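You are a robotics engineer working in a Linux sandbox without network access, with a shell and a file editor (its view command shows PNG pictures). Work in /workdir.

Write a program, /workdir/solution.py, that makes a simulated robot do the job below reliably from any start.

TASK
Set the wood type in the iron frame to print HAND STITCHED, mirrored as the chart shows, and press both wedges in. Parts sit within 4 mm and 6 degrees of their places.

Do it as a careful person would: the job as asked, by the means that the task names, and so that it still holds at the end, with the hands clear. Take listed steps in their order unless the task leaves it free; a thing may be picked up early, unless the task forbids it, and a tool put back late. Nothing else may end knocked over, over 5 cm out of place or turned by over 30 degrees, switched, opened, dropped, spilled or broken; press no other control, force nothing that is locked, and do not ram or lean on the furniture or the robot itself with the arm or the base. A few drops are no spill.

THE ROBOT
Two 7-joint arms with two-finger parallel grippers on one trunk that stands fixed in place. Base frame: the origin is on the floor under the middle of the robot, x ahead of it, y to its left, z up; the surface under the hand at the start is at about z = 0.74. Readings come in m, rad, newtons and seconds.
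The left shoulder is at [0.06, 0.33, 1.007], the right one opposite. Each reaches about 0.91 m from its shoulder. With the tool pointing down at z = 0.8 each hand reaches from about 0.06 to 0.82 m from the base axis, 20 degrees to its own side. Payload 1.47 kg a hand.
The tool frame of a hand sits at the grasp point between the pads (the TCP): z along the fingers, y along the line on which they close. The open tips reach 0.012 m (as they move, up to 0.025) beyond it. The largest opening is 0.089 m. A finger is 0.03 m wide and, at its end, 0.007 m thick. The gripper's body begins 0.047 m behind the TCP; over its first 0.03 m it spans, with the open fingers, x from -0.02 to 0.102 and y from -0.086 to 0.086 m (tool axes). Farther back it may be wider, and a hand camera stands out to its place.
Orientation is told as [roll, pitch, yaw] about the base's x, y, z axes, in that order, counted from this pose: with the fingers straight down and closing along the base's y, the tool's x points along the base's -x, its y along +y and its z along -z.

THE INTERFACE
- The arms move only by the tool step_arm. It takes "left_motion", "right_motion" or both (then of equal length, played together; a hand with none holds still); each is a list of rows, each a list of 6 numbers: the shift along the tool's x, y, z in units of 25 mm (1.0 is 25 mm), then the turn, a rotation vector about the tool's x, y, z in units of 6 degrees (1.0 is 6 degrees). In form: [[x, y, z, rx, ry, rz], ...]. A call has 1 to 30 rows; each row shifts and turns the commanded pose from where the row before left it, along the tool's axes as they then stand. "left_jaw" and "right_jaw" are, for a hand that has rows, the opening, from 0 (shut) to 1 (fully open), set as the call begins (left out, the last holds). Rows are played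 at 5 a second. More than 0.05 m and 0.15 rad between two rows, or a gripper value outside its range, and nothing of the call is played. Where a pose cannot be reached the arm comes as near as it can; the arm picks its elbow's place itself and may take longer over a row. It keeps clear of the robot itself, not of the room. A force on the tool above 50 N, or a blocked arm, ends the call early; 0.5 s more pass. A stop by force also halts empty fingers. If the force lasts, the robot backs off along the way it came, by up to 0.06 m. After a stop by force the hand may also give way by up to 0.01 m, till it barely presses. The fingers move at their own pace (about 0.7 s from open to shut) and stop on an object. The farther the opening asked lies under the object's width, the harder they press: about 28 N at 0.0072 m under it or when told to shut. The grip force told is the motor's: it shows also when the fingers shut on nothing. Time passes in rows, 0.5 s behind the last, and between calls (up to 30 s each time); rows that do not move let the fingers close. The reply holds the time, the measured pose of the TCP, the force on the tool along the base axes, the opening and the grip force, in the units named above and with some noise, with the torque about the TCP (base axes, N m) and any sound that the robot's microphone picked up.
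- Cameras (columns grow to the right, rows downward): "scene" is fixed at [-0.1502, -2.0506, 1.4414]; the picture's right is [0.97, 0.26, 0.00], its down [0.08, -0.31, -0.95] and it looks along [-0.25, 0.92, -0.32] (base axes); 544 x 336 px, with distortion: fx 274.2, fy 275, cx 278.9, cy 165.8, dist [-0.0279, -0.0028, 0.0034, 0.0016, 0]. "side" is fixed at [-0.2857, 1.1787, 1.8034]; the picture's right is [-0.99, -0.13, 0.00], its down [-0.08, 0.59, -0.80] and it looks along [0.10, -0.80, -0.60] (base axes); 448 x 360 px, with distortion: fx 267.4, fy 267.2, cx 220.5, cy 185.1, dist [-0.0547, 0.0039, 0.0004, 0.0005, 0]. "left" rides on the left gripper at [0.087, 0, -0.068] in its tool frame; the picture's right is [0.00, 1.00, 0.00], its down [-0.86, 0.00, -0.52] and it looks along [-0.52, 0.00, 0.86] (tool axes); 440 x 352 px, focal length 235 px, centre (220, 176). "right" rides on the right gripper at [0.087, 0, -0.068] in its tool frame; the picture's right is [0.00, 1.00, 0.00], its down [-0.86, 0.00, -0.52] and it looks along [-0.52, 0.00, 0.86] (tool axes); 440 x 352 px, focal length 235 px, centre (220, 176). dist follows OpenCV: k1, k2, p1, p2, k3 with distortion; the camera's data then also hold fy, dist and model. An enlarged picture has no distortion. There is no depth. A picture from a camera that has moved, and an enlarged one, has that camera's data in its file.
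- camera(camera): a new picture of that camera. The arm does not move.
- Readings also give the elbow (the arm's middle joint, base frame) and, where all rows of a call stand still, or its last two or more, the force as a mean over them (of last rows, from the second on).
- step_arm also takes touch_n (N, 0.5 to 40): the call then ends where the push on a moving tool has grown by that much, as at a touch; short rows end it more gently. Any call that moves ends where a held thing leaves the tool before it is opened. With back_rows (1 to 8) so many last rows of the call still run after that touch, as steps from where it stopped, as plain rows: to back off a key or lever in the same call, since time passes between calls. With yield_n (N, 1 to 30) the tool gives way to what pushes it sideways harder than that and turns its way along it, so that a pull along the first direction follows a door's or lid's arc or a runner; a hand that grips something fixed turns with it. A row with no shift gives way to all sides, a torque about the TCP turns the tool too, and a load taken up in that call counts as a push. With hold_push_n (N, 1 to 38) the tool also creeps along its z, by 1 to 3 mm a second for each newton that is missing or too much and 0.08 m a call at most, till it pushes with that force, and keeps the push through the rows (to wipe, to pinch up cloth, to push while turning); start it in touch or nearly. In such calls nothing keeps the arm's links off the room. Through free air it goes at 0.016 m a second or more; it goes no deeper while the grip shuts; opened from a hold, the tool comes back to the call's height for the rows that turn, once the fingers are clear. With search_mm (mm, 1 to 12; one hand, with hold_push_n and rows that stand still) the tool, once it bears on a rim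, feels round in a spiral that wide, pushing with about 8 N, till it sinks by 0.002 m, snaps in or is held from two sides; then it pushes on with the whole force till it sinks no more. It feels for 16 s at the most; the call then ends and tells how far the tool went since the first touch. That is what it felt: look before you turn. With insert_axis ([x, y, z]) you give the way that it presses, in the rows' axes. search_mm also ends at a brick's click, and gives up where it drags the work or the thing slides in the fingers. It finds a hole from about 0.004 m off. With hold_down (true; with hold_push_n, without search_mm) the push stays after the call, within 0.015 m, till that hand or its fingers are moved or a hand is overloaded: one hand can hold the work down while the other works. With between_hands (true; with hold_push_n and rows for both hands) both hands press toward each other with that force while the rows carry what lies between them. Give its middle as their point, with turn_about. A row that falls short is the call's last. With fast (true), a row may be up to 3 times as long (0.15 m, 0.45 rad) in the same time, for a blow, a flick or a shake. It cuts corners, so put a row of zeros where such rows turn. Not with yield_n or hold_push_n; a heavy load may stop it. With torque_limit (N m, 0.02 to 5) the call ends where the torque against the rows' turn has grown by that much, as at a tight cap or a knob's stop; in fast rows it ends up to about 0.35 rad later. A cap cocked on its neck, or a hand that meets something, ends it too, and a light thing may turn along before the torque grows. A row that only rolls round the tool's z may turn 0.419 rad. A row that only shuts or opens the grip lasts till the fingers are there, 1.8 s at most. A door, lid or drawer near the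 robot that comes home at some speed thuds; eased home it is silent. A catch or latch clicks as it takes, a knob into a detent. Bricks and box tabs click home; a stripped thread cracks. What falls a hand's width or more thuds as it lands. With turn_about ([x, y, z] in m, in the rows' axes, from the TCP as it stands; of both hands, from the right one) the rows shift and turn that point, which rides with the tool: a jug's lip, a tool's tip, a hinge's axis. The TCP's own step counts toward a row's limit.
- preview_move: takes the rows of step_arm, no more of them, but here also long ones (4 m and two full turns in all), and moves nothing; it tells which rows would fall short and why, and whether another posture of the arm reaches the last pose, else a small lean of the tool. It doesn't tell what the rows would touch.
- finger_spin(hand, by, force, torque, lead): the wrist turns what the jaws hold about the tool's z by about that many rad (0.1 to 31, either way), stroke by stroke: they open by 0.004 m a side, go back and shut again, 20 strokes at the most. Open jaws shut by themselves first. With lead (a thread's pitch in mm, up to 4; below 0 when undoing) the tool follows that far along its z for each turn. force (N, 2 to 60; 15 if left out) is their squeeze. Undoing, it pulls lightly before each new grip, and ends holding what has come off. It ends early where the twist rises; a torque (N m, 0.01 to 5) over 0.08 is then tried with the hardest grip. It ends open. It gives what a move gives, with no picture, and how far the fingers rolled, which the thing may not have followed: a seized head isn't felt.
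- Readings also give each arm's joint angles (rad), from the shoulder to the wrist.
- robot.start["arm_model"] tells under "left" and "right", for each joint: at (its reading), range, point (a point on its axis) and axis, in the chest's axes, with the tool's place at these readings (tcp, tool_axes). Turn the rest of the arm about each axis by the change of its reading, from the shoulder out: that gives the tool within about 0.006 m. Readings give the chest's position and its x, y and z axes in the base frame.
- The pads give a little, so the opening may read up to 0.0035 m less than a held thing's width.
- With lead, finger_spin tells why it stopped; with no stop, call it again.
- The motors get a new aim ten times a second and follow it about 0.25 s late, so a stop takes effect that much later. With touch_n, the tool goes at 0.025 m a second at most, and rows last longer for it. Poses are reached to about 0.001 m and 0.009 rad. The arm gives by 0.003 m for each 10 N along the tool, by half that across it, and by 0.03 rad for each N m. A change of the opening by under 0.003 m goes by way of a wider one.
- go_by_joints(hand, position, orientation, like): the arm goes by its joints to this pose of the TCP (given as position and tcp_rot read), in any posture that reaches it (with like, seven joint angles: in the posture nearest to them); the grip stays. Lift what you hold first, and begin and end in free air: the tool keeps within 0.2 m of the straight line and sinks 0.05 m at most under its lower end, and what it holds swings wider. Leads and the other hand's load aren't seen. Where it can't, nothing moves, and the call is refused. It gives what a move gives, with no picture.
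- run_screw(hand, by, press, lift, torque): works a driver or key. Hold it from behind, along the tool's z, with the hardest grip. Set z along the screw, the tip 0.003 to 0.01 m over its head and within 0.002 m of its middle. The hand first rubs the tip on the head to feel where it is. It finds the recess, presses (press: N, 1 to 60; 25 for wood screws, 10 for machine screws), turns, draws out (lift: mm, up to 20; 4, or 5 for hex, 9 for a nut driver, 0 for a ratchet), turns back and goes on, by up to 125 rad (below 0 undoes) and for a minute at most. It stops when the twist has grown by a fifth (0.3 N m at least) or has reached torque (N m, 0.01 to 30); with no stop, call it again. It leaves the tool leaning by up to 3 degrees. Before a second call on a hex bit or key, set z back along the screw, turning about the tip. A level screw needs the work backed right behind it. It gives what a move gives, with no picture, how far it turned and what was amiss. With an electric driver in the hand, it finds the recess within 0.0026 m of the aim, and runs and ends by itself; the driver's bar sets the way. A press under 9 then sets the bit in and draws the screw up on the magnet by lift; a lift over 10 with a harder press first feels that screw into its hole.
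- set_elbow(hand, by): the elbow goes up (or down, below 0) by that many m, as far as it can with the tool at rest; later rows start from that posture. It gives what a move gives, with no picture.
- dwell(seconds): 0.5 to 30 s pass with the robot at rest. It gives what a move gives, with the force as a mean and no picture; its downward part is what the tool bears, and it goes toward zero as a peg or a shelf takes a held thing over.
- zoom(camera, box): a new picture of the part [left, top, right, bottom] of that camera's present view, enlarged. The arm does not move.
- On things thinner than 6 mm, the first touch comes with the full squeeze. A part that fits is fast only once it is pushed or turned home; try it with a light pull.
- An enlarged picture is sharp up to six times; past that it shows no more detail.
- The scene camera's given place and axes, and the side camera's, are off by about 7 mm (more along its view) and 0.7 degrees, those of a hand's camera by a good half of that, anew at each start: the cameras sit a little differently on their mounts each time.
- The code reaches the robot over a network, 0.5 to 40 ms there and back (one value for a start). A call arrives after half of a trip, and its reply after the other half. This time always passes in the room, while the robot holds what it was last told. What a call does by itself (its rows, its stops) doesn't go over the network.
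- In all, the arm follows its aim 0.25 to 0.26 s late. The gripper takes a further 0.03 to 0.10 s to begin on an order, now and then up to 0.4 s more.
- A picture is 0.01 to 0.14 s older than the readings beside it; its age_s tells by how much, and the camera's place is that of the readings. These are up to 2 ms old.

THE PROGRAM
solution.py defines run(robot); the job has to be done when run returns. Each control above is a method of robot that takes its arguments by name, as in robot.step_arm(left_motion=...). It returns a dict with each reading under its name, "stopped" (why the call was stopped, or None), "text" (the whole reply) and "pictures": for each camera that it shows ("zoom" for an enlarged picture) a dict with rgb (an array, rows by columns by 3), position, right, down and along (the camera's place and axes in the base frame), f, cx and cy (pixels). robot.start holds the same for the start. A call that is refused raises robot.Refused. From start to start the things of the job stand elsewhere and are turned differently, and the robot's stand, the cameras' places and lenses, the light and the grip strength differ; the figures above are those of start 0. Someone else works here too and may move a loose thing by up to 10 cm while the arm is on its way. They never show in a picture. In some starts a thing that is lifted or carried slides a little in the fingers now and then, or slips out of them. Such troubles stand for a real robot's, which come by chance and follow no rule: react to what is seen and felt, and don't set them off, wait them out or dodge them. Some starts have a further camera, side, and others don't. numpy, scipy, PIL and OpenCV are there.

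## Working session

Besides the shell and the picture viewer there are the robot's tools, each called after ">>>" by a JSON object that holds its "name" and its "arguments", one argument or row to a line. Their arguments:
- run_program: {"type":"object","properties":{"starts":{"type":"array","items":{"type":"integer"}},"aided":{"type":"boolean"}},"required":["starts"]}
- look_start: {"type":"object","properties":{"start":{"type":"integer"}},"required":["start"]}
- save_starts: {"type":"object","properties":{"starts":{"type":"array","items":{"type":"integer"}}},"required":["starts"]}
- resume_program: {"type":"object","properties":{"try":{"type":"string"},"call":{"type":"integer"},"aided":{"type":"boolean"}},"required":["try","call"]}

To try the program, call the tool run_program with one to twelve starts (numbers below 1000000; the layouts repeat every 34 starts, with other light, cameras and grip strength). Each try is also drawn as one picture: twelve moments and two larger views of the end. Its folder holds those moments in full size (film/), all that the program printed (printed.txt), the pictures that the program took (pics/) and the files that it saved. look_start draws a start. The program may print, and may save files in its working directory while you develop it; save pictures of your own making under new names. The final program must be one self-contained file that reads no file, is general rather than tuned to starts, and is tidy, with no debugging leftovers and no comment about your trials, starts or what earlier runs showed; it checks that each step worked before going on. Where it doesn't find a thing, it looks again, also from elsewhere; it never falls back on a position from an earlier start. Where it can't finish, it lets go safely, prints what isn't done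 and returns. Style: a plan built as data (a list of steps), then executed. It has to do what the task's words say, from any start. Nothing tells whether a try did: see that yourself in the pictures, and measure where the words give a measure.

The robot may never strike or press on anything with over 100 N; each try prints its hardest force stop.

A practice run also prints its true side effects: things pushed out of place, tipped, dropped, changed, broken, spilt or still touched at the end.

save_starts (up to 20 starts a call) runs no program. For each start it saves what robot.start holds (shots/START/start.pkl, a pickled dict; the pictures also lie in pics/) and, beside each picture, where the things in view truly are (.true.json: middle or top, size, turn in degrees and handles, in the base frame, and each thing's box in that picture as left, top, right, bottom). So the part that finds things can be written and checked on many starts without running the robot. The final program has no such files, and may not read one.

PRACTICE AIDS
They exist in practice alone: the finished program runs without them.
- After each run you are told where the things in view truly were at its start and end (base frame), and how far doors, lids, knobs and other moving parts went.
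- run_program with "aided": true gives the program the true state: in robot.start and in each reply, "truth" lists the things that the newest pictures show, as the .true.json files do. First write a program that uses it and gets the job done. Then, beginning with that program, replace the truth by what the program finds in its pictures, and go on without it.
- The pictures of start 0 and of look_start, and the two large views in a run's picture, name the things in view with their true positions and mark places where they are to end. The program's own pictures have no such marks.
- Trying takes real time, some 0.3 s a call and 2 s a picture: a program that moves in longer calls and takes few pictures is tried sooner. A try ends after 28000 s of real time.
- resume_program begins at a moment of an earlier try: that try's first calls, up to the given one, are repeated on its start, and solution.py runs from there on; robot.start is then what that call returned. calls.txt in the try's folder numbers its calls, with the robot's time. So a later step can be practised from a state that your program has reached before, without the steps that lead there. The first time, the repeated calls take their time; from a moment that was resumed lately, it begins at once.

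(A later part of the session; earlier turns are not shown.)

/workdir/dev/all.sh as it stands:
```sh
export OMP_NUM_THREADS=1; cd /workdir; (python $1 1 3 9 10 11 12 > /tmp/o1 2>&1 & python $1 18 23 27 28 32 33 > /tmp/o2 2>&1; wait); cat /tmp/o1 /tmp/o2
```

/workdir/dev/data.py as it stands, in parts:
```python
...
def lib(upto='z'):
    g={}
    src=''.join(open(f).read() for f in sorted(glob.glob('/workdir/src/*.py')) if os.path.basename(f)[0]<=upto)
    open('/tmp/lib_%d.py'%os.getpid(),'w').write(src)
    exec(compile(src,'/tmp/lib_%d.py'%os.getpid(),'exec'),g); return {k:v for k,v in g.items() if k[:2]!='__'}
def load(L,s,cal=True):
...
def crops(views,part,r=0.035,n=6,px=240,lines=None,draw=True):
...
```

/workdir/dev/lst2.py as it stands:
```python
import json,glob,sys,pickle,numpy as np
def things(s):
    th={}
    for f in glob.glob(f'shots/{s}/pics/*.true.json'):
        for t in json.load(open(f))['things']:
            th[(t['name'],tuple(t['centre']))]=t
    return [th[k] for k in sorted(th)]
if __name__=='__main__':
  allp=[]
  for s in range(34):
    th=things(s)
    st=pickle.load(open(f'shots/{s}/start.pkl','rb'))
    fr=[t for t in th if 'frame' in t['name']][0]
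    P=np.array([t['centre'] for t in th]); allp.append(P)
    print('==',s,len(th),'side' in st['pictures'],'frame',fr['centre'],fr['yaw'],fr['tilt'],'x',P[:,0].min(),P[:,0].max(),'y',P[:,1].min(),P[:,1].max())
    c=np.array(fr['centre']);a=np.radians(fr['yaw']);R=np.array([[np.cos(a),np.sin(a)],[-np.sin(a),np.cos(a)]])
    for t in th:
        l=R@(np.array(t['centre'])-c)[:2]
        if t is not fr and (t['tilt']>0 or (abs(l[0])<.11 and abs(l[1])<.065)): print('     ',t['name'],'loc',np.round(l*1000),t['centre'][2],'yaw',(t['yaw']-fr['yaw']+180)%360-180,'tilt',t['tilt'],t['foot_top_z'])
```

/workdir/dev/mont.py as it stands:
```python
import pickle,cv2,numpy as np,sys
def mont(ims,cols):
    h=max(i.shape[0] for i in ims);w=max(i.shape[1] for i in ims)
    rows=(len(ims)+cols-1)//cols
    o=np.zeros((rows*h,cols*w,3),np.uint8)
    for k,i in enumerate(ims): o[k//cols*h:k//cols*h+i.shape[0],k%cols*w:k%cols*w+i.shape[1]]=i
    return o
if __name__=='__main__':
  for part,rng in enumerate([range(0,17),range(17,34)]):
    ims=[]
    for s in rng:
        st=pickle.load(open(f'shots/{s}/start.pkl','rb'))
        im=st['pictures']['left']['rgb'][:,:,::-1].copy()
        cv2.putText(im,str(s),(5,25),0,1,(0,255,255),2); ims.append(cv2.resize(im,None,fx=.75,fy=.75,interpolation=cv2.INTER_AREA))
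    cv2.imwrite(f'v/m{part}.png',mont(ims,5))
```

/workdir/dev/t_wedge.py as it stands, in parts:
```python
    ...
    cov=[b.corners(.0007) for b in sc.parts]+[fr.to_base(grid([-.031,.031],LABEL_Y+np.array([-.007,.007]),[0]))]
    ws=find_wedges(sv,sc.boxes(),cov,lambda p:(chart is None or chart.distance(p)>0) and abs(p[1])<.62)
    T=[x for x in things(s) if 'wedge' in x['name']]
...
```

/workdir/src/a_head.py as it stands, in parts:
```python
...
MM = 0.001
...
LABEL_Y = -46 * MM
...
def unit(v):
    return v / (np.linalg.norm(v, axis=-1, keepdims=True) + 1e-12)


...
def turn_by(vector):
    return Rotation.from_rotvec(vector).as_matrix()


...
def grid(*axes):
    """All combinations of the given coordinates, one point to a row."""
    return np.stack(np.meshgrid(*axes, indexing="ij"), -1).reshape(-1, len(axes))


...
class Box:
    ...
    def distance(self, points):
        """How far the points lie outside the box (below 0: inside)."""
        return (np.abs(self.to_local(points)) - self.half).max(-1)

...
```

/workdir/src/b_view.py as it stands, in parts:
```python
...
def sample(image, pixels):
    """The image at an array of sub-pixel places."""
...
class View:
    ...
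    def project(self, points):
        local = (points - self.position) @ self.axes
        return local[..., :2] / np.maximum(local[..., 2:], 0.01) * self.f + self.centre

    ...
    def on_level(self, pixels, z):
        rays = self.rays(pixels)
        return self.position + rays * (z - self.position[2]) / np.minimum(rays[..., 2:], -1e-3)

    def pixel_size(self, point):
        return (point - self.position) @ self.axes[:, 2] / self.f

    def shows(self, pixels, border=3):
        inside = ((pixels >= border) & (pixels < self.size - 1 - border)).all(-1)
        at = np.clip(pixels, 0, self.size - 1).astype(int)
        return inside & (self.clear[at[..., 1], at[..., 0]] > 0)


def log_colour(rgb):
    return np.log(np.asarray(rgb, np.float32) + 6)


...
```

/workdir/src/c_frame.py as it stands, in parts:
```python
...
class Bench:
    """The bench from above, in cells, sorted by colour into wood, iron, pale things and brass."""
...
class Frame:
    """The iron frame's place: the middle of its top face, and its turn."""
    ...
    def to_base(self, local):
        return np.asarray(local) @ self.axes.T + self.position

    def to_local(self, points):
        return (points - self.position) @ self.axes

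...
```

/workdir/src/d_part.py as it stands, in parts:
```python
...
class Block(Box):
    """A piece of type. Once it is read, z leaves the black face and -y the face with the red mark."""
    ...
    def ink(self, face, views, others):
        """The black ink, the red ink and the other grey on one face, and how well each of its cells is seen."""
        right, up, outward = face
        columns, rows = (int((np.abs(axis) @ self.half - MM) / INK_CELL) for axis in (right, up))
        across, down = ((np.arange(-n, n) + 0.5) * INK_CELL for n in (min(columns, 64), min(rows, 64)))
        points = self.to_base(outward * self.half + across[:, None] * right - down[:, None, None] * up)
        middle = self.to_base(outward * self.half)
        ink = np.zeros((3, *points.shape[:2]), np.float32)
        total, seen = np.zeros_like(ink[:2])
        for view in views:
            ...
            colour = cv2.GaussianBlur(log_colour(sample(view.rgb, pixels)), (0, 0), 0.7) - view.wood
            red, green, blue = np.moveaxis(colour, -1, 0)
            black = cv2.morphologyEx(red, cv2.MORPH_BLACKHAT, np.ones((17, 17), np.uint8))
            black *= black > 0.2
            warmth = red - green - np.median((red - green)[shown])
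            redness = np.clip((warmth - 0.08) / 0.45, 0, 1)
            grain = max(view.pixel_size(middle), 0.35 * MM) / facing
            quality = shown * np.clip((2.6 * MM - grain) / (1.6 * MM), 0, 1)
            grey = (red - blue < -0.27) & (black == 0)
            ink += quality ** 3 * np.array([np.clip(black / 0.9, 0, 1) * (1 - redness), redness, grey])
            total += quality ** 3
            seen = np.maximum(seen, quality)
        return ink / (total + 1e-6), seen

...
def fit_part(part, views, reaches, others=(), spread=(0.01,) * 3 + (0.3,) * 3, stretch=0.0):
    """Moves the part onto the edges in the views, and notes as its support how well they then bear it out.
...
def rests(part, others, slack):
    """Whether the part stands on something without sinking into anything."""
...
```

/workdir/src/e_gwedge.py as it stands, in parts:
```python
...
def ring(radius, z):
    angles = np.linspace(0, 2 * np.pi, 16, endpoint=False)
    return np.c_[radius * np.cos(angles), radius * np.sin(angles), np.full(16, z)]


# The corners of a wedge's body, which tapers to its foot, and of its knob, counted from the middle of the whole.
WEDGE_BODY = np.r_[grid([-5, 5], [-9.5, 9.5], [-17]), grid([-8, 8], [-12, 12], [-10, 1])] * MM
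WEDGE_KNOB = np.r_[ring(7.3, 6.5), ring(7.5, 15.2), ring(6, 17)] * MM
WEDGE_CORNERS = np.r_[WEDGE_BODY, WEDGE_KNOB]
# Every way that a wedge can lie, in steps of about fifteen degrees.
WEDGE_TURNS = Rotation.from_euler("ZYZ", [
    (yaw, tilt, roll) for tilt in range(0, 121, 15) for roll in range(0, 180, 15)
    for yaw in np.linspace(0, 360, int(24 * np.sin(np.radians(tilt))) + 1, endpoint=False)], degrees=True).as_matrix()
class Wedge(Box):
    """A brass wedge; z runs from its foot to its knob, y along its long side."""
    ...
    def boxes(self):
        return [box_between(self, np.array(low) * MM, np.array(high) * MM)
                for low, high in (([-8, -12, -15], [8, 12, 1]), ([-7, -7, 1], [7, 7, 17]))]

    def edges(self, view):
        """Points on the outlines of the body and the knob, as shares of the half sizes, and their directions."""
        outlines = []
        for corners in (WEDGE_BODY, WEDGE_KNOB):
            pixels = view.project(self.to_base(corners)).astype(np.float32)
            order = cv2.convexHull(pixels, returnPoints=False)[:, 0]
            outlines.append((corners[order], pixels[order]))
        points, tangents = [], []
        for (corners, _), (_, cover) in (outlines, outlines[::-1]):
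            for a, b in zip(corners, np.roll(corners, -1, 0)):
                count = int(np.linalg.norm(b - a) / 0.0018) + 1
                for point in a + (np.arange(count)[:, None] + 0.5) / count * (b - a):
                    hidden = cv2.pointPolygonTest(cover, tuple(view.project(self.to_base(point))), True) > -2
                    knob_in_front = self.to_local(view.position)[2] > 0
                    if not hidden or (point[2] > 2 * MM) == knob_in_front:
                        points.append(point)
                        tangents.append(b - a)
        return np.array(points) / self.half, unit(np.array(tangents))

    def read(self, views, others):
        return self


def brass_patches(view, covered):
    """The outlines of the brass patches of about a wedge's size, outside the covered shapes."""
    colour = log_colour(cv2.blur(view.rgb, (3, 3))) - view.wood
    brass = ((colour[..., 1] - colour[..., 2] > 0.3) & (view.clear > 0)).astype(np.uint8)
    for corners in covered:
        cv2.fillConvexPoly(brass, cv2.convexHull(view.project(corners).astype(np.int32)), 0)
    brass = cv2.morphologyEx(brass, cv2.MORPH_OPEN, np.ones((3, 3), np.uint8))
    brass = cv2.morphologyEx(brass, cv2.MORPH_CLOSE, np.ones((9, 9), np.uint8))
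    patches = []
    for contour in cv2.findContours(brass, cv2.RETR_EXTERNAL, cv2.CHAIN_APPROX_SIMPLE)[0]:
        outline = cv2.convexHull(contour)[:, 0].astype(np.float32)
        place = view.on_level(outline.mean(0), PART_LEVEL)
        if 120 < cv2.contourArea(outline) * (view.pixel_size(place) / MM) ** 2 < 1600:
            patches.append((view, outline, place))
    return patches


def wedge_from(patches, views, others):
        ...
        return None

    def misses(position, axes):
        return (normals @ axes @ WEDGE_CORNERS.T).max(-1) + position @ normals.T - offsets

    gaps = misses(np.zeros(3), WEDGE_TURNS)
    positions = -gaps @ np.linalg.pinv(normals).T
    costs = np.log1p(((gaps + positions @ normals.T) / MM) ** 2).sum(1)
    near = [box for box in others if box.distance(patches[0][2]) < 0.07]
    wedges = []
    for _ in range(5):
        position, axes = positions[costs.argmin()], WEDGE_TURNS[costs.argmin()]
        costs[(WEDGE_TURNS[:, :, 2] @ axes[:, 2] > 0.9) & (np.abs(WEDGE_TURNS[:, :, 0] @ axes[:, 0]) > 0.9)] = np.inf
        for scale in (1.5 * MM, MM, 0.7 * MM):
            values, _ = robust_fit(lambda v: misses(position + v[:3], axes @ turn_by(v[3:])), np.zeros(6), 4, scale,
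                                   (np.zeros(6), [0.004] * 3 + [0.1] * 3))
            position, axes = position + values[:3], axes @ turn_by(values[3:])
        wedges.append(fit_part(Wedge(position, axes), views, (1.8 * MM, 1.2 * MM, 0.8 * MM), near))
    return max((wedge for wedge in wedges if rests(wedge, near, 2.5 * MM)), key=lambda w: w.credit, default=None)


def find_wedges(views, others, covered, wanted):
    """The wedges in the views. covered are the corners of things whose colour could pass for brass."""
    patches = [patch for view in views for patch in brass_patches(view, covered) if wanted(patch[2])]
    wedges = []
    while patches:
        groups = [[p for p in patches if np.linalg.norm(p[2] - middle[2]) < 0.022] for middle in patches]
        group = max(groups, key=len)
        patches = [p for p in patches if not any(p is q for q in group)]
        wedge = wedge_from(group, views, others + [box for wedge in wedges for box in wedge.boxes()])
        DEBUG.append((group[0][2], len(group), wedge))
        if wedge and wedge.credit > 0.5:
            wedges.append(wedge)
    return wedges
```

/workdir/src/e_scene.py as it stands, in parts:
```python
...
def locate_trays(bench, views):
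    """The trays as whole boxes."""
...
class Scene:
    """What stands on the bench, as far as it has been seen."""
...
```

View /workdir/v/a.png

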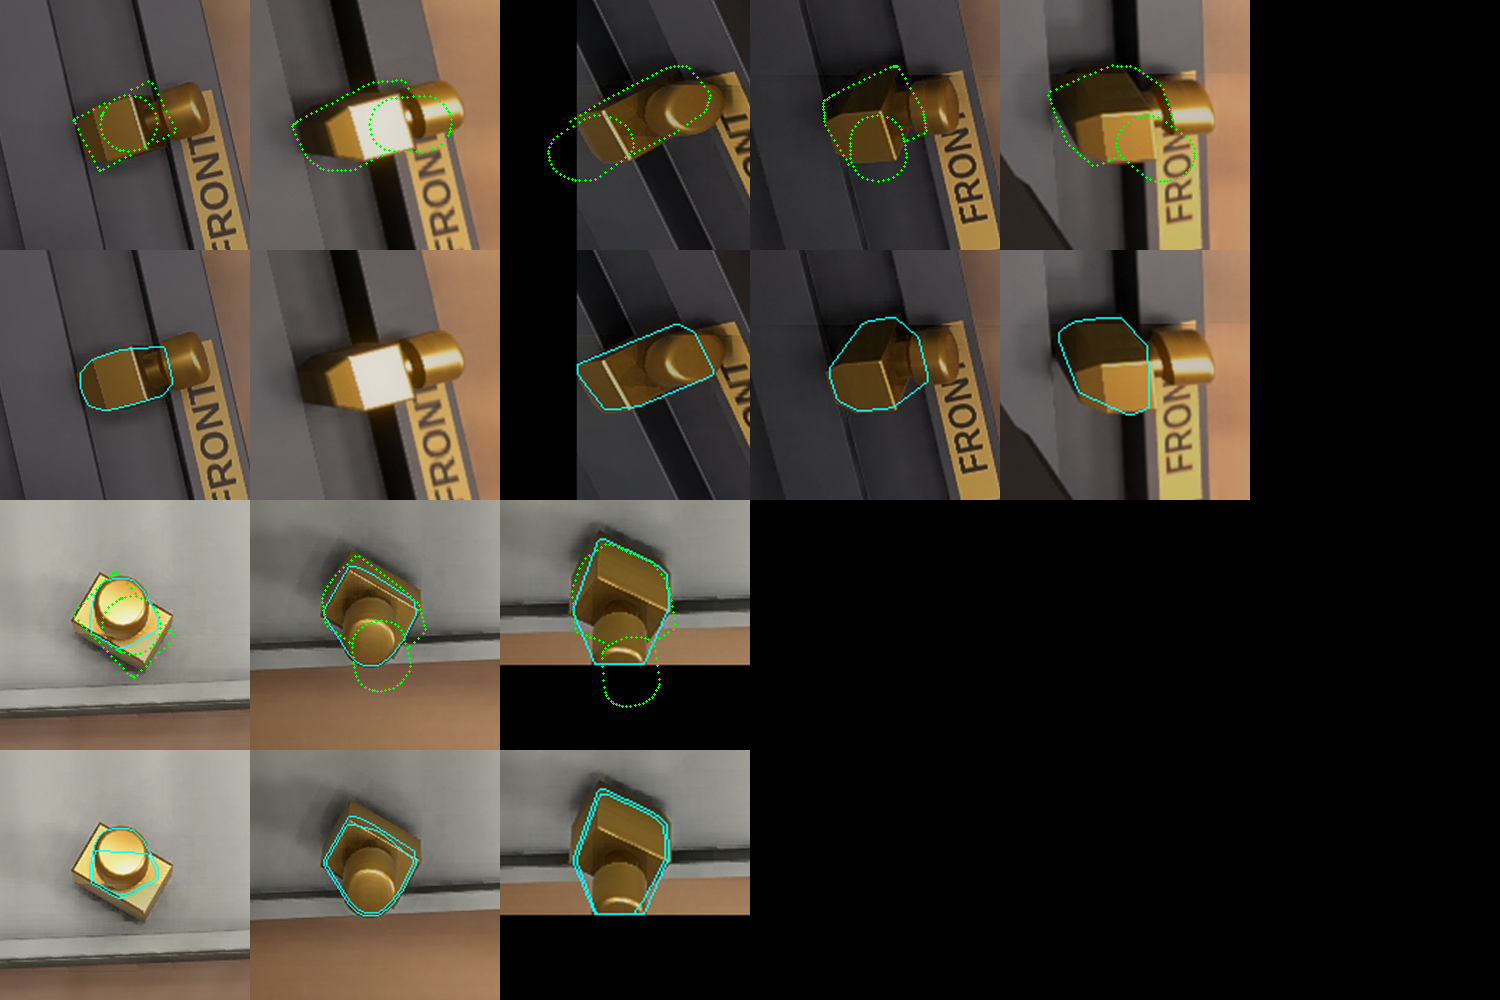

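```bash
cd /workdir && python - <<'E'
s=open('src/e_gwedge.py').read()
s=s.replace("grid([-5, 5], [-9.5, 9.5], [-17]), grid([-8, 8], [-12, 12], [-10, 1])","grid([-5, 5], [-10, 10], [-17]), grid([-7.8, 7.8], [-12, 12], [-11, 1])").replace("ring(7.3, 6.5), ring(7.5, 15.2), ring(6, 17)","ring(7.3, 6.7), ring(7.5, 15.2), ring(6.4, 17)")
i,j=s.index('def brass_patches'),s.index('    def misses(position, axes)')
s=s[:i]+'''def painted(view, shapes):
    """A mask of the view in which the outlines of these sets of corners are filled."""
    mask = np.zeros(view.clear.shape, np.uint8)
    for corners in shapes:
        cv2.fillConvexPoly(mask, cv2.convexHull(view.project(corners).astype(np.int32)), 1)
    return mask > 0


def brass_patches(view, scene):
    """The unexplained brass patches of about a wedge's size: their places, and the planes that touch them."""
    smooth = cv2.blur(view.rgb, (3, 3))
    _, green, blue = cv2.split(log_colour(smooth) - view.wood)
    free = (view.clear > 0) & ~painted(view, [box.corners(0.7 * MM) for part in scene.parts for box in part.boxes()])
    brass = ((green - blue > 0.3) | (smooth[..., 0] > 235)) & free
    label = painted(view, [scene.frame.to_base(grid([-0.031, 0.031], LABEL_Y + np.array([-7, 7]) * MM, [0]))]) & brass
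    if label.any():
        brass[label] = np.abs(green[label] - np.median(green[label])) > 0.25
    brass = cv2.morphologyEx(brass.astype(np.uint8), cv2.MORPH_OPEN, np.ones((5, 5), np.uint8))
    brass = cv2.morphologyEx(brass, cv2.MORPH_CLOSE, np.ones((9, 9), np.uint8))
    free = cv2.erode(free.astype(np.uint8), np.ones((7, 7), np.uint8), borderValue=0)
    headings = ring(1, 0)[:, :2]
    patches = []
    for contour in cv2.findContours(brass, cv2.RETR_EXTERNAL, cv2.CHAIN_APPROX_SIMPLE)[0]:
        outline = cv2.convexHull(contour)[:, 0]
        place = view.on_level(outline.mean(0), PART_LEVEL)
        if 120 < cv2.contourArea(outline) * (view.pixel_size(place) / MM) ** 2 < 1600:
            flat = (outline - view.centre) / view.f @ headings.T
            uncut = free[tuple(outline[flat.argmax(0), ::-1].T)] > 0
            normals = unit(np.c_[headings, -flat.max(0)][uncut] @ view.axes.T)
            patches.append((place, normals, normals @ view.position))
    return patches


def wedge_from(patches, views, others):
    """The wedge whose outline best fills the patches, or None."""
    normals, offsets = (np.concatenate([patch[i] for patch in patches]) for i in (1, 2))
    if len(normals) < 20:
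        return None

'''+s[j:]
s=s.replace("patches[0][2]","patches[0][0]").replace("for _ in range(5):","for _ in range(7):")
i=s.index('def find_wedges')
s=s[:i]+'''def find_wedges(views, scene, wanted):
    """Adds the wedges in the views to the scene. Returns the places where brass shows that fits no wedge."""
    patches = [patch for view in views for patch in brass_patches(view, scene) if wanted(patch[0])]
    puzzles = []
    while patches:
        group = max(([p for p in patches if np.linalg.norm(p[0] - middle[0]) < 0.022] for middle in patches), key=len)
        patches = [p for p in patches if not any(p is q for q in group)]
        wedge = wedge_from(group, views, scene.boxes())
        DEBUG.append((group[0][0], len(group), wedge))
        if wedge and wedge.credit > 0.5:
            scene.parts.append(wedge)
        else:
            puzzles.append(np.mean([patch[0] for patch in group], 0))
    return puzzles


'''
open('src/e_gwedge.py','w').write(s)
t=open('dev/t_wedge.py').read()
t=t.replace("ws=find_wedges(sv,sc.boxes(),cov,","find_wedges(sv,sc,").replace("    T=[x","    ws=[p for p in sc.parts if p.name=='wedge']\n    T=[x")
open('dev/t_wedge.py','w').write(t)
E
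sh dev/all.sh dev/t_find.py | grep -E "BAD|extra|Error" | cut -c1-150;  sh dev/all.sh dev/t_wedge.py | cut -c1-150 | paste - - -
```

```text
   BAD letter c block [0.726, -0.006, 0.749] 90 -59.0 d 0.9 T 90 139 sup 0.71 like -16 lead 6 stain 0.02
   extra [ 408.57 -395.64  767.3 ] I sup 0.58 like 0 lead 6 stain 0.09
   BAD letter e block [0.471, 0.153, 0.748] 90 -113.0 d 0.8 L 91 -42 sup 0.65 like 17 lead 8 stain 0.02
   BAD letter t block [0.626, -0.116, 0.749] 90 28.0 d 0.8 S 89 71 sup 0.64 like 0 lead 1 stain 0.00
   BAD letter n block [0.614, -0.483, 0.752] 0 180.0 d 0.8 N 0 0 sup 0.73 like 114 lead 4 stain 0.01
   BAD letter h block [0.753, 0.444, 0.752] 0 -172.0 d 0.5 H 0 8 sup 0.90 like 134 lead 1 stain 0.01
== 1 1.0 s 2 [(5, 0.7), (4, 0.66), (1, None)]	     [0.77 0.69 0.51] 0 0 dyaw -0	     [0.38 1.02 0.5 ] 0 1 dyaw 2
== 3 0.7 s 0 [(5, 0.41)]	== 9 1.2 s 2 [(6, 0.7), (5, 0.66), (1, None)]	     [0.35 0.18 0.63] 0 0 dyaw -1
     [-0.17  0.55  0.39] 90 91 dyaw -56	== 10 0.9 s 2 [(6, 0.69), (4, 0.76), (1, None)]	     [0.49 0.31 0.4 ] 0 0 dyaw 0
     [0.48 0.34 0.52] 0 0 dyaw -0	== 11 0.8 s 2 [(5, 0.74), (2, 0.74)]	     [ 0.57 -0.66  0.2 ] 0 0 dyaw -0
     [ 0.7  -0.25  0.18] 0 1 dyaw 0	== 12 0.6 s 2 [(4, 0.82), (2, 0.66)]	     [ 0.29 -0.   -0.06] 90 89 dyaw 16
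     [0.21 0.42 0.73] 0 0 dyaw -1	== 18 0.9 s 2 [(4, 0.61), (4, 0.73)]	     [ 0.42 -0.14  0.47] 0 0 dyaw -1
     [-0.04  0.5  -0.14] 6 6 dyaw -1	== 23 1.0 s 2 [(5, 0.71), (4, 0.6)]	     [-0.29 -0.17  0.46] 0 0 dyaw 0
     [-0.24 -0.58  0.09] 0 1 dyaw 2	== 27 0.8 s 2 [(4, 0.74), (3, 0.52)]	     [-0.27  0.51  0.33] 0 0 dyaw -1
     [-0.4   0.59 -0.06] 0 0 dyaw 8	== 28 0.9 s 2 [(5, 0.7), (4, 0.77)]	     [0.46 0.04 0.68] 0 0 dyaw -0
     [-0.03 -0.46  0.45] 0 1 dyaw 0	== 32 0.8 s 2 [(5, 0.7), (3, 0.73)]	     [ 0.42 -0.22  0.35] 0 1 dyaw -0
     [ 0.12 -0.24 -0.05] 0 0 dyaw 1	== 33 0.8 s 2 [(6, 0.71), (4, 0.76), (1, None)]	     [-0.7   0.46  0.22] 0 0 dyaw -0
     [-0.66  0.43  0.74] 0 0 dyaw 0		
```

```bash
cd /workdir && python - <<'E'
s=open('src/d_part.py').read()
s=s.replace("""            grey = (red - blue < -0.27) & (black == 0)
            ink += quality ** 3 * np.array([np.clip(black / 0.9, 0, 1) * (1 - redness), redness, grey])""","""            alien = ((red - blue < -0.27) & (black == 0)) | (green - blue > 0.3 - np.minimum(green, 0) / 2)
            ink += quality ** 3 * np.array([np.clip(black / 0.9, 0, 1) * (1 - redness), redness, alien])""").replace("the red ink and the other grey on one face,","the red ink and what is not wood on one face,")
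open('src/d_part.py','w').write(s)
E
sh dev/all.sh dev/t_find.py | grep -E "least|extra|Error" | cut -c1-150
OMP_NUM_THREADS=1 python - <<'E'
import sys,time; sys.path.insert(0,'dev')
from data import *
L=lib(); globals().update(L)
G=L['fit_part'].__globals__; s=3
vs,mounts=load(L,s); fr=Frame(*pickle.load(open(f'data/{s}.pkl.cal','rb'))[1]); sv=[v for v in vs if v.kind=='survey']
sc=Scene(fr,locate_trays(Bench(sv,.758),sv),None); sc.parts=[Block(*b[:3]) for b in pickle.load(open(f'data/{s}.blocks2','rb'))]
fp=G['fit_part']; W=[]
def f2(p,*a,**k):
    r=fp(p,*a,**k); print(r.position*1e3,r.axes[2],'%.2f'%r.support,rests(r,sc.boxes(),.0025)); W.append(r); return r
G['fit_part']=f2
G['cv2']=type('C',(),{'__getattr__':lambda s,k:getattr(cv2,k)})(); M=[]
def fc(m,*a): M.append(m.copy()); return cv2.findContours(m,*a)
G['cv2'].findContours=fc
find_wedges(sv,sc,lambda p:p[0]<.72 and abs(p[1])<.62)
w=max(W[:7],key=lambda w:w.support); ims=crops(sv,w,.035,6,250)
for v,m in zip(sv,M): v.rgb[m>0,2]=200
ims+=crops(sv,w,.035,6,250,draw=False); cv2.imwrite('v/a.png',mont(ims,6))
E
```

```text
   least [0.65 0.75 0.9 ] best rejected [-0.72 -0.53] stain 0.03 least density 0.14
   least [0.83 0.89 0.96] best rejected [0.12 0.35] stain 0.02 least density 0.13
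   least [0.94 1.01 1.04] best rejected [-0.23 -0.22] stain 0.02 least density 0.21
   least [0.67 0.94 0.95] best rejected [-0.37 -0.37] stain 0.03 least density 0.11
   least [0.7  0.75 0.8 ] best rejected [0.37 0.37] stain 0.02 least density 0.21
   least [0.88 0.92 0.92] best rejected [-0.61 -0.25] stain 0.02 least density 0.16
   least [0.64 0.85 0.96] best rejected [-0.08 -0.05] stain 0.03 least density 0.15
   least [0.95 0.96 0.96] best rejected [0.02] stain 0.03 least density 0.11
   least [0.76 0.85 0.94] best rejected [-0.47 -0.47] stain 0.03 least density 0.15
   least [0.9  0.93 0.93] best rejected [-0.3  -0.29] stain 0.01 least density 0.16
   least [0.77 0.98 0.98] best rejected [-0.92  0.39] stain 0.02 least density 0.13
   least [0.93 1.   1.03] best rejected [-0.36 -0.32] stain 0.01 least density 0.15
[ 569.36 -123.56  762.1 ] [0.09 0.53 0.85] 0.30 False
[ 567.7  -126.43  759.71] [0.   1.   0.07] 0.36 False
[ 569.07 -127.84  762.57] [-0.11  0.15  0.98] 0.30 False
[ 568.39 -128.24  761.39] [-0.15  0.95  0.26] 0.41 True
[ 569.57 -123.93  762.75] [ 0.03  1.   -0.02] 0.25 False
[ 570.21 -125.75  762.49] [-0.16  0.9  -0.41] 0.28 False
[ 569.95 -123.5   761.89] [-0.24  0.52  0.82] 0.25 False
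[ 413.   -397.35  774.32] [0.05 0.27 0.96] 0.27 True
[ 411.1  -397.59  773.12] [0.05 0.02 1.  ] 0.54 True
[ 410.59 -397.35  773.1 ] [0.1  0.01 1.  ] 0.50 True
[ 413.01 -396.98  777.91] [0.09 0.17 0.98] 0.34 False
[ 411.52 -396.6   771.05] [-0.12  0.45  0.89] 0.27 False
[ 413.44 -395.65  777.46] [-0.16  0.01  0.99] 0.24 False
[ 415.4  -397.73  773.88] [0.1  0.7  0.71] 0.26 True
```

View /workdir/v/a.png

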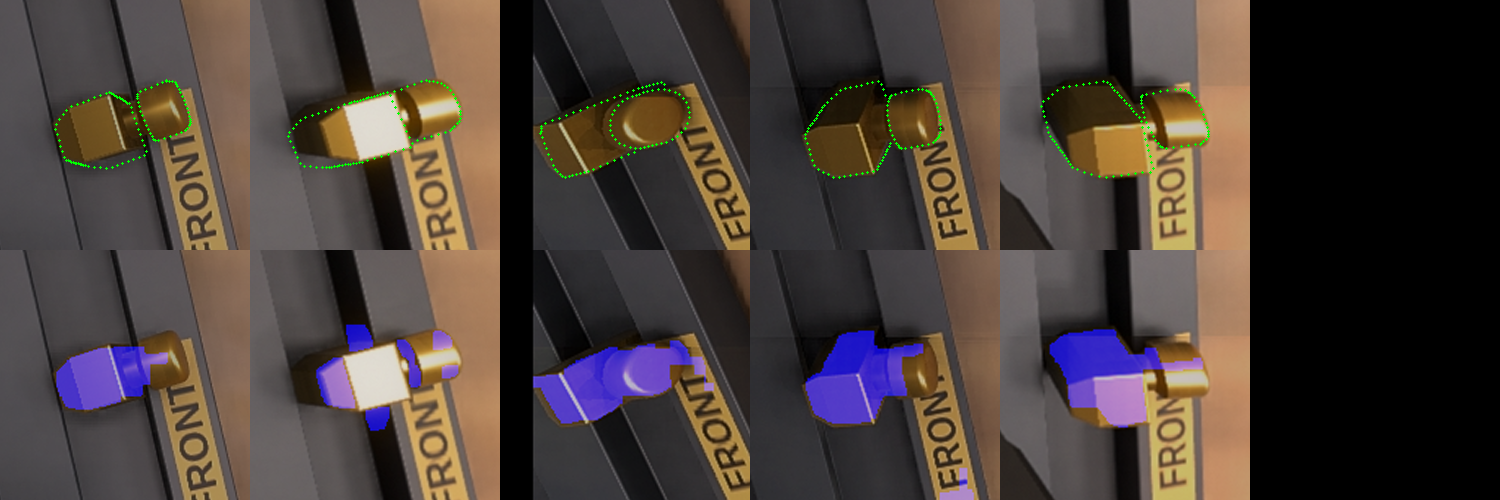

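```bash
cd /workdir && python - <<'E'
s=open('src/e_gwedge.py').read()
s=s.replace("smooth[..., 0] > 235","smooth[..., 0] > 222")
s=s.replace('''        wedges.append(fit_part(Wedge(position, axes), views, (1.8 * MM, 1.2 * MM, 0.8 * MM), near))
    return max((wedge for wedge in wedges if rests(wedge, near, 2.5 * MM)), key=lambda w: w.credit, default=None)
''','''        wedges.append(fit_part(Wedge(position, axes), views, reaches, near))
    best = None
    for _ in range(4):
        wedge = max((w for w in wedges if rests(w, near, 3 * MM)), key=lambda w: w.credit, default=None)
        if wedge is best:
            break
        best = wedge
        wedges = [best] + [fit_part(Wedge(best.position, best.axes @ turn_by(nudge)), views, reaches, near)
                           for nudge in np.r_[np.eye(3), -np.eye(3)] * [0.15, 0.15, 0.25] if best.credit < 0.66]
    return best
''').replace("    wedges = []\n    for _ in range(7)","    reaches = 2.2 * MM, 1.5 * MM, MM, 0.8 * MM\n    wedges = []\n    for _ in range(7)")
# vectorised outline
i,j=s.index("        outlines = []"),s.index("    def read(")
s=s[:i]+'''        outlines = []
        for corners in (WEDGE_BODY, WEDGE_KNOB):
            pixels = view.project(self.to_base(corners)).astype(np.float32)
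            order = cv2.convexHull(pixels, returnPoints=False)[:, 0]
            runs = np.roll(corners[order], -1, 0) - corners[order]
            marks = np.r_[0, np.cumsum(np.linalg.norm(runs, axis=1))]
            steps = np.arange(0.0009, marks[-1], 0.0018)
            side = np.searchsorted(marks, steps) - 1
            tangents = unit(runs[side])
            outlines.append((corners[order][side] + tangents * (steps - marks[side])[:, None], tangents, pixels[order]))
        front, (points, tangents, _) = outlines[::-1] if self.to_local(view.position)[2] > 0 else outlines
        shown = np.array([cv2.pointPolygonTest(front[2], tuple(pixel), True) < -2
                          for pixel in view.project(self.to_base(points))])
        return np.r_[front[0], points[shown]] / self.half, np.r_[front[1], tangents[shown]]

'''+s[j:]
open('src/e_gwedge.py','w').write(s)
E
sh dev/all.sh dev/t_wedge.py | cut -c1-150 | paste - - -
```

```text
== 1 0.7 s 2 [(5, 0.69), (4, 0.76), (1, None), (1, None)]	     [0.76 0.64 0.5 ] 0 0 dyaw -0	     [0.49 1.03 0.64] 0 0 dyaw -0
== 3 1.0 s 1 [(6, None), (3, 0.74)]	     [-0.17  0.39  0.3 ] 0 1 dyaw -1	     [-158.17 -269.61   11.3 ] 73 1 dyaw -48
== 9 1.2 s 2 [(6, 0.69), (5, 0.65), (1, None)]	     [0.35 0.16 0.61] 0 0 dyaw -1	     [-0.16  0.54  0.39] 90 91 dyaw -54
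== 10 0.8 s 2 [(6, 0.69), (4, 0.74)]	     [0.48 0.31 0.37] 0 0 dyaw 0	     [0.45 0.35 0.49] 0 0 dyaw -1
== 11 0.6 s 2 [(5, 0.74), (2, 0.75)]	     [ 0.57 -0.67  0.21] 0 0 dyaw -0	     [ 0.68 -0.24  0.23] 0 1 dyaw -0
== 12 0.6 s 2 [(4, 0.82), (2, 0.7), (1, None)]	     [ 0.28  0.01 -0.03] 90 90 dyaw 84	     [0.22 0.42 0.73] 0 0 dyaw -1
== 18 1.0 s 1 [(4, 0.44), (4, 0.74)]	     [ 0.42 -0.08  0.53] 0 0 dyaw -0	     [ -11.58 -336.08    3.53] 6 0 dyaw -30
== 23 0.7 s 2 [(5, 0.7), (4, 0.7)]	     [-0.29 -0.17  0.46] 0 0 dyaw -0	     [-0.1  -0.61  0.2 ] 0 0 dyaw 1
== 27 0.6 s 2 [(4, 0.75), (3, 0.71)]	     [-0.27  0.49  0.31] 0 0 dyaw -1	     [-0.4   0.42 -0.26] 0 1 dyaw 1
== 28 0.7 s 2 [(5, 0.69), (4, 0.76), (1, None)]	     [0.47 0.04 0.69] 0 0 dyaw -0	     [-0.05 -0.45  0.46] 0 1 dyaw 1
== 32 0.6 s 2 [(5, 0.7), (3, 0.73)]	     [ 0.41 -0.24  0.4 ] 0 1 dyaw -0	     [ 0.13 -0.23 -0.01] 0 0 dyaw 1
== 33 0.7 s 2 [(6, 0.72), (4, 0.77), (1, None)]	     [-0.7   0.47  0.17] 0 0 dyaw -0	     [-0.67  0.43  0.72] 0 0 dyaw 0
```

```bash
cd /workdir && python - <<'E'
s=open('src/e_gwedge.py').read()
i,j=s.index('def brass_patches'),s.index('    best = None')
s=s[:i]+'''def brass_evidence(view, scene):
    """For each pixel: 1 where unexplained brass shows, -1 where it does not, 0 where the view cannot tell."""
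    smooth = cv2.blur(view.rgb, (3, 3))
    _, green, blue = cv2.split(log_colour(smooth) - view.wood)
    frame = scene.frame
    on_grey = painted(view, [box.corners(-MM) for box in scene.trays + frame.boxes()])
    evidence = np.clip((green - blue - np.where(on_grey, np.float32(0.05), np.float32(0.28))) / 0.12, -1, 1)
    evidence[(smooth[..., 0] > 222) & (evidence < 0)] = 0
    label = painted(view, [frame.to_base(grid([-0.031, 0.031], LABEL_Y + np.array([-7, 7]) * MM, [0]))])
    known = painted(view, [box.corners(0.7 * MM) for part in scene.parts for box in part.boxes()])
    evidence[(view.clear == 0) | known | label] = 0
    return evidence


def wedge_near(evidence, point, others):
    """The wedge near the point that covers most brass and fits the edges best, or None."""
    views = [view for view in evidence if view.shows(view.project(point))]
    if len(views) < 2:
        return None
    shifts = grid(*[np.arange(-12, 13, 1.5)] * 2, np.arange(-15, 16, 1.5))
    cells = grid(*[np.arange(-40, 41)] * 2)[:, ::-1] * MM
    scores = np.zeros((len(shifts), len(WEDGE_TURNS)), np.float32)
    for view in views:
        ray = unit(point - view.position)
        across = unit(np.cross(ray, view.axes[:, 0]))
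        plane = np.array([across, np.cross(ray, across)])
        pixels = view.project(point + cells @ plane)
        patch = (sample(evidence[view], pixels) * view.shows(pixels)).reshape(81, 81)
        shadows = np.zeros((len(WEDGE_TURNS), 41, 41), np.uint8)
        for corners in (WEDGE_BODY, WEDGE_KNOB):
            flat = np.round((corners * 0.97 / MM @ (plane @ WEDGE_TURNS).transpose(0, 2, 1) + 20) * 8).astype(np.int32)
            for shadow, outline in zip(shadows, flat):
                cv2.fillConvexPoly(shadow, cv2.convexHull(outline), 1, shift=3)
        offsets = np.clip(np.round(shifts @ plane.T).astype(int) + 20, 0, 40)
        used, index = np.unique(offsets, axis=0, return_inverse=True)
        windows = np.lib.stride_tricks.sliding_window_view(patch, (41, 41))[used[:, 1], used[:, 0]]
        scores += (windows.reshape(len(used), -1) @ shadows.reshape(len(shadows), -1).T.astype(np.float32))[index]
    positions, scores = point + shifts[scores.argmax(0)] * MM, scores.max(0)
    near = [box for box in others if box.distance(point) < 0.07]
    reaches = 2.2 * MM, 1.5 * MM, MM, 0.8 * MM
    wedges = []
    for _ in range(6):
        position, axes = positions[scores.argmax()], WEDGE_TURNS[scores.argmax()]
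        scores[(WEDGE_TURNS[:, :, 2] @ axes[:, 2] > 0.9) & (np.abs(WEDGE_TURNS[:, :, 0] @ axes[:, 0]) > 0.9)] = -np.inf
        wedges.append(fit_part(Wedge(position, axes), views, reaches, near))
'''+s[j:]
i=s.index('def find_wedges')
s=s[:i]+'''def find_wedges(views, scene, wanted):
    """Adds the wedges in the views to the scene. Returns the places where brass shows that fits no wedge."""
    cells = grid(Bench.XS, Bench.YS, [PART_LEVEL])
    barred = ~wanted(cells)
    puzzles = []
    evidence = None
    for _ in range(5):
        evidence = evidence or {view: brass_evidence(view, scene) for view in views}
        total, seen = np.zeros((2, len(cells)), np.float32)
        for view, brass in evidence.items():
            pixels = view.project(cells)
            shown = view.shows(pixels)
            total += shown * np.maximum(sample(brass, pixels), 0)
            seen += shown
        density = cv2.GaussianBlur((total / np.maximum(seen, 2)).reshape(len(Bench.XS), -1), (0, 0), 3).ravel()
        density[barred] = 0
        if density.max() < 0.25:
            break
        point = cells[density.argmax()]
        wedge = wedge_near(evidence, point, scene.boxes())
        DEBUG.append((point, round(float(density.max()), 2), wedge))
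        barred |= np.linalg.norm(cells - point, axis=1) < 0.016
        if wedge and wedge.credit > 0.5:
            scene.parts.append(wedge)
            evidence = None
        else:
            puzzles.append(point)
    return puzzles


'''
s=s.replace("WEDGE_CORNERS = np.r_[WEDGE_BODY, WEDGE_KNOB]\n","")
open('src/e_gwedge.py','w').write(s)
t=open('dev/t_wedge.py').read()
t=t.replace("(chart is None or chart.distance(p)>0) and abs(p[1])<.62","(chart is None or chart.distance(p)>0)&(abs(p[:,1])<.58)")
open('dev/t_wedge.py','w').write(t)
E
sh dev/all.sh dev/t_wedge.py | cut -c1-150 | paste - - -
```

```text
== 1 3.5 s 2 [(0.73, 0.77), (0.68, 0.69), (0.38, 0.39), (0.31, None), (0.31, 0.22)]	     [0.76 0.65 0.51] 0 0 dyaw -0	     [0.49 1.03 0.66] 0 0 dyaw -0
== 3 2.3 s 2 [(0.7, 0.72), (0.66, 0.63)]	     [-0.15  0.43  0.14] 0 1 dyaw -1	     [-0.39  0.24  0.65] 73 72 dyaw 0
== 9 4.1 s 2 [(0.7, 0.7), (0.57, 0.66), (0.4, 0.27), (0.35, None), (0.34, 0.28)]	     [0.33 0.14 0.66] 0 0 dyaw -1	     [-0.17  0.56  0.4 ] 90 91 dyaw -59
== 10 3.6 s 2 [(0.71, 0.75), (0.64, 0.69), (0.4, 0.36), (0.33, None), (0.31, None)]	     [0.47 0.31 0.36] 0 0 dyaw 0	     [0.45 0.35 0.49] 0 0 dyaw -1
== 11 2.9 s 2 [(0.7, 0.76), (0.69, 0.76), (0.38, None), (0.37, 0.3), (0.33, None)]	     [ 0.6  -0.66  0.13] 0 0 dyaw -0	     [ 0.71 -0.21  0.29] 0 0 dyaw 0
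== 12 2.5 s 2 [(0.72, 0.82), (0.65, 0.68), (0.38, None), (0.37, None), (0.36, None)]	     [0.34 0.16 0.03] 90 90 dyaw 81	     [0.22 0.42 0.73] 0 0 dyaw -1
== 18 3.4 s 2 [(0.71, 0.62), (0.71, 0.74), (0.38, None), (0.36, None), (0.34, None)]	     [ 0.42 -0.07  0.54] 0 0 dyaw -0	     [ 0.02  0.49 -0.18] 6 6 dyaw 0
== 23 3.1 s 2 [(0.73, 0.7), (0.67, 0.7), (0.36, None), (0.3, None), (0.28, None)]	     [-0.29 -0.17  0.46] 0 0 dyaw -0	     [-0.13 -0.64  0.24] 0 0 dyaw 0
== 27 1.8 s 2 [(0.69, 0.75), (0.55, 0.7)]	     [-0.34  0.42  0.41] 0 1 dyaw -1	     [-0.38  0.41 -0.16] 0 1 dyaw 1
== 28 3.5 s 2 [(0.73, 0.69), (0.63, 0.76), (0.4, None), (0.35, 0.27), (0.33, None)]	     [0.46 0.05 0.69] 0 0 dyaw -0	     [-0.06 -0.45  0.47] 0 1 dyaw 1
== 32 3.2 s 2 [(0.73, 0.71), (0.69, 0.75), (0.4, 0.31), (0.3, 0.34), (0.3, None)]	     [ 0.45 -0.22  0.42] 0 0 dyaw -0	     [ 0.11 -0.23 -0.07] 0 0 dyaw 1
== 33 2.8 s 2 [(0.72, 0.79), (0.64, 0.71), (0.36, None), (0.33, 0.26), (0.3, None)]	     [-0.7   0.5   0.26] 0 0 dyaw -0	     [-0.66  0.41  0.7 ] 0 0 dyaw 0
```

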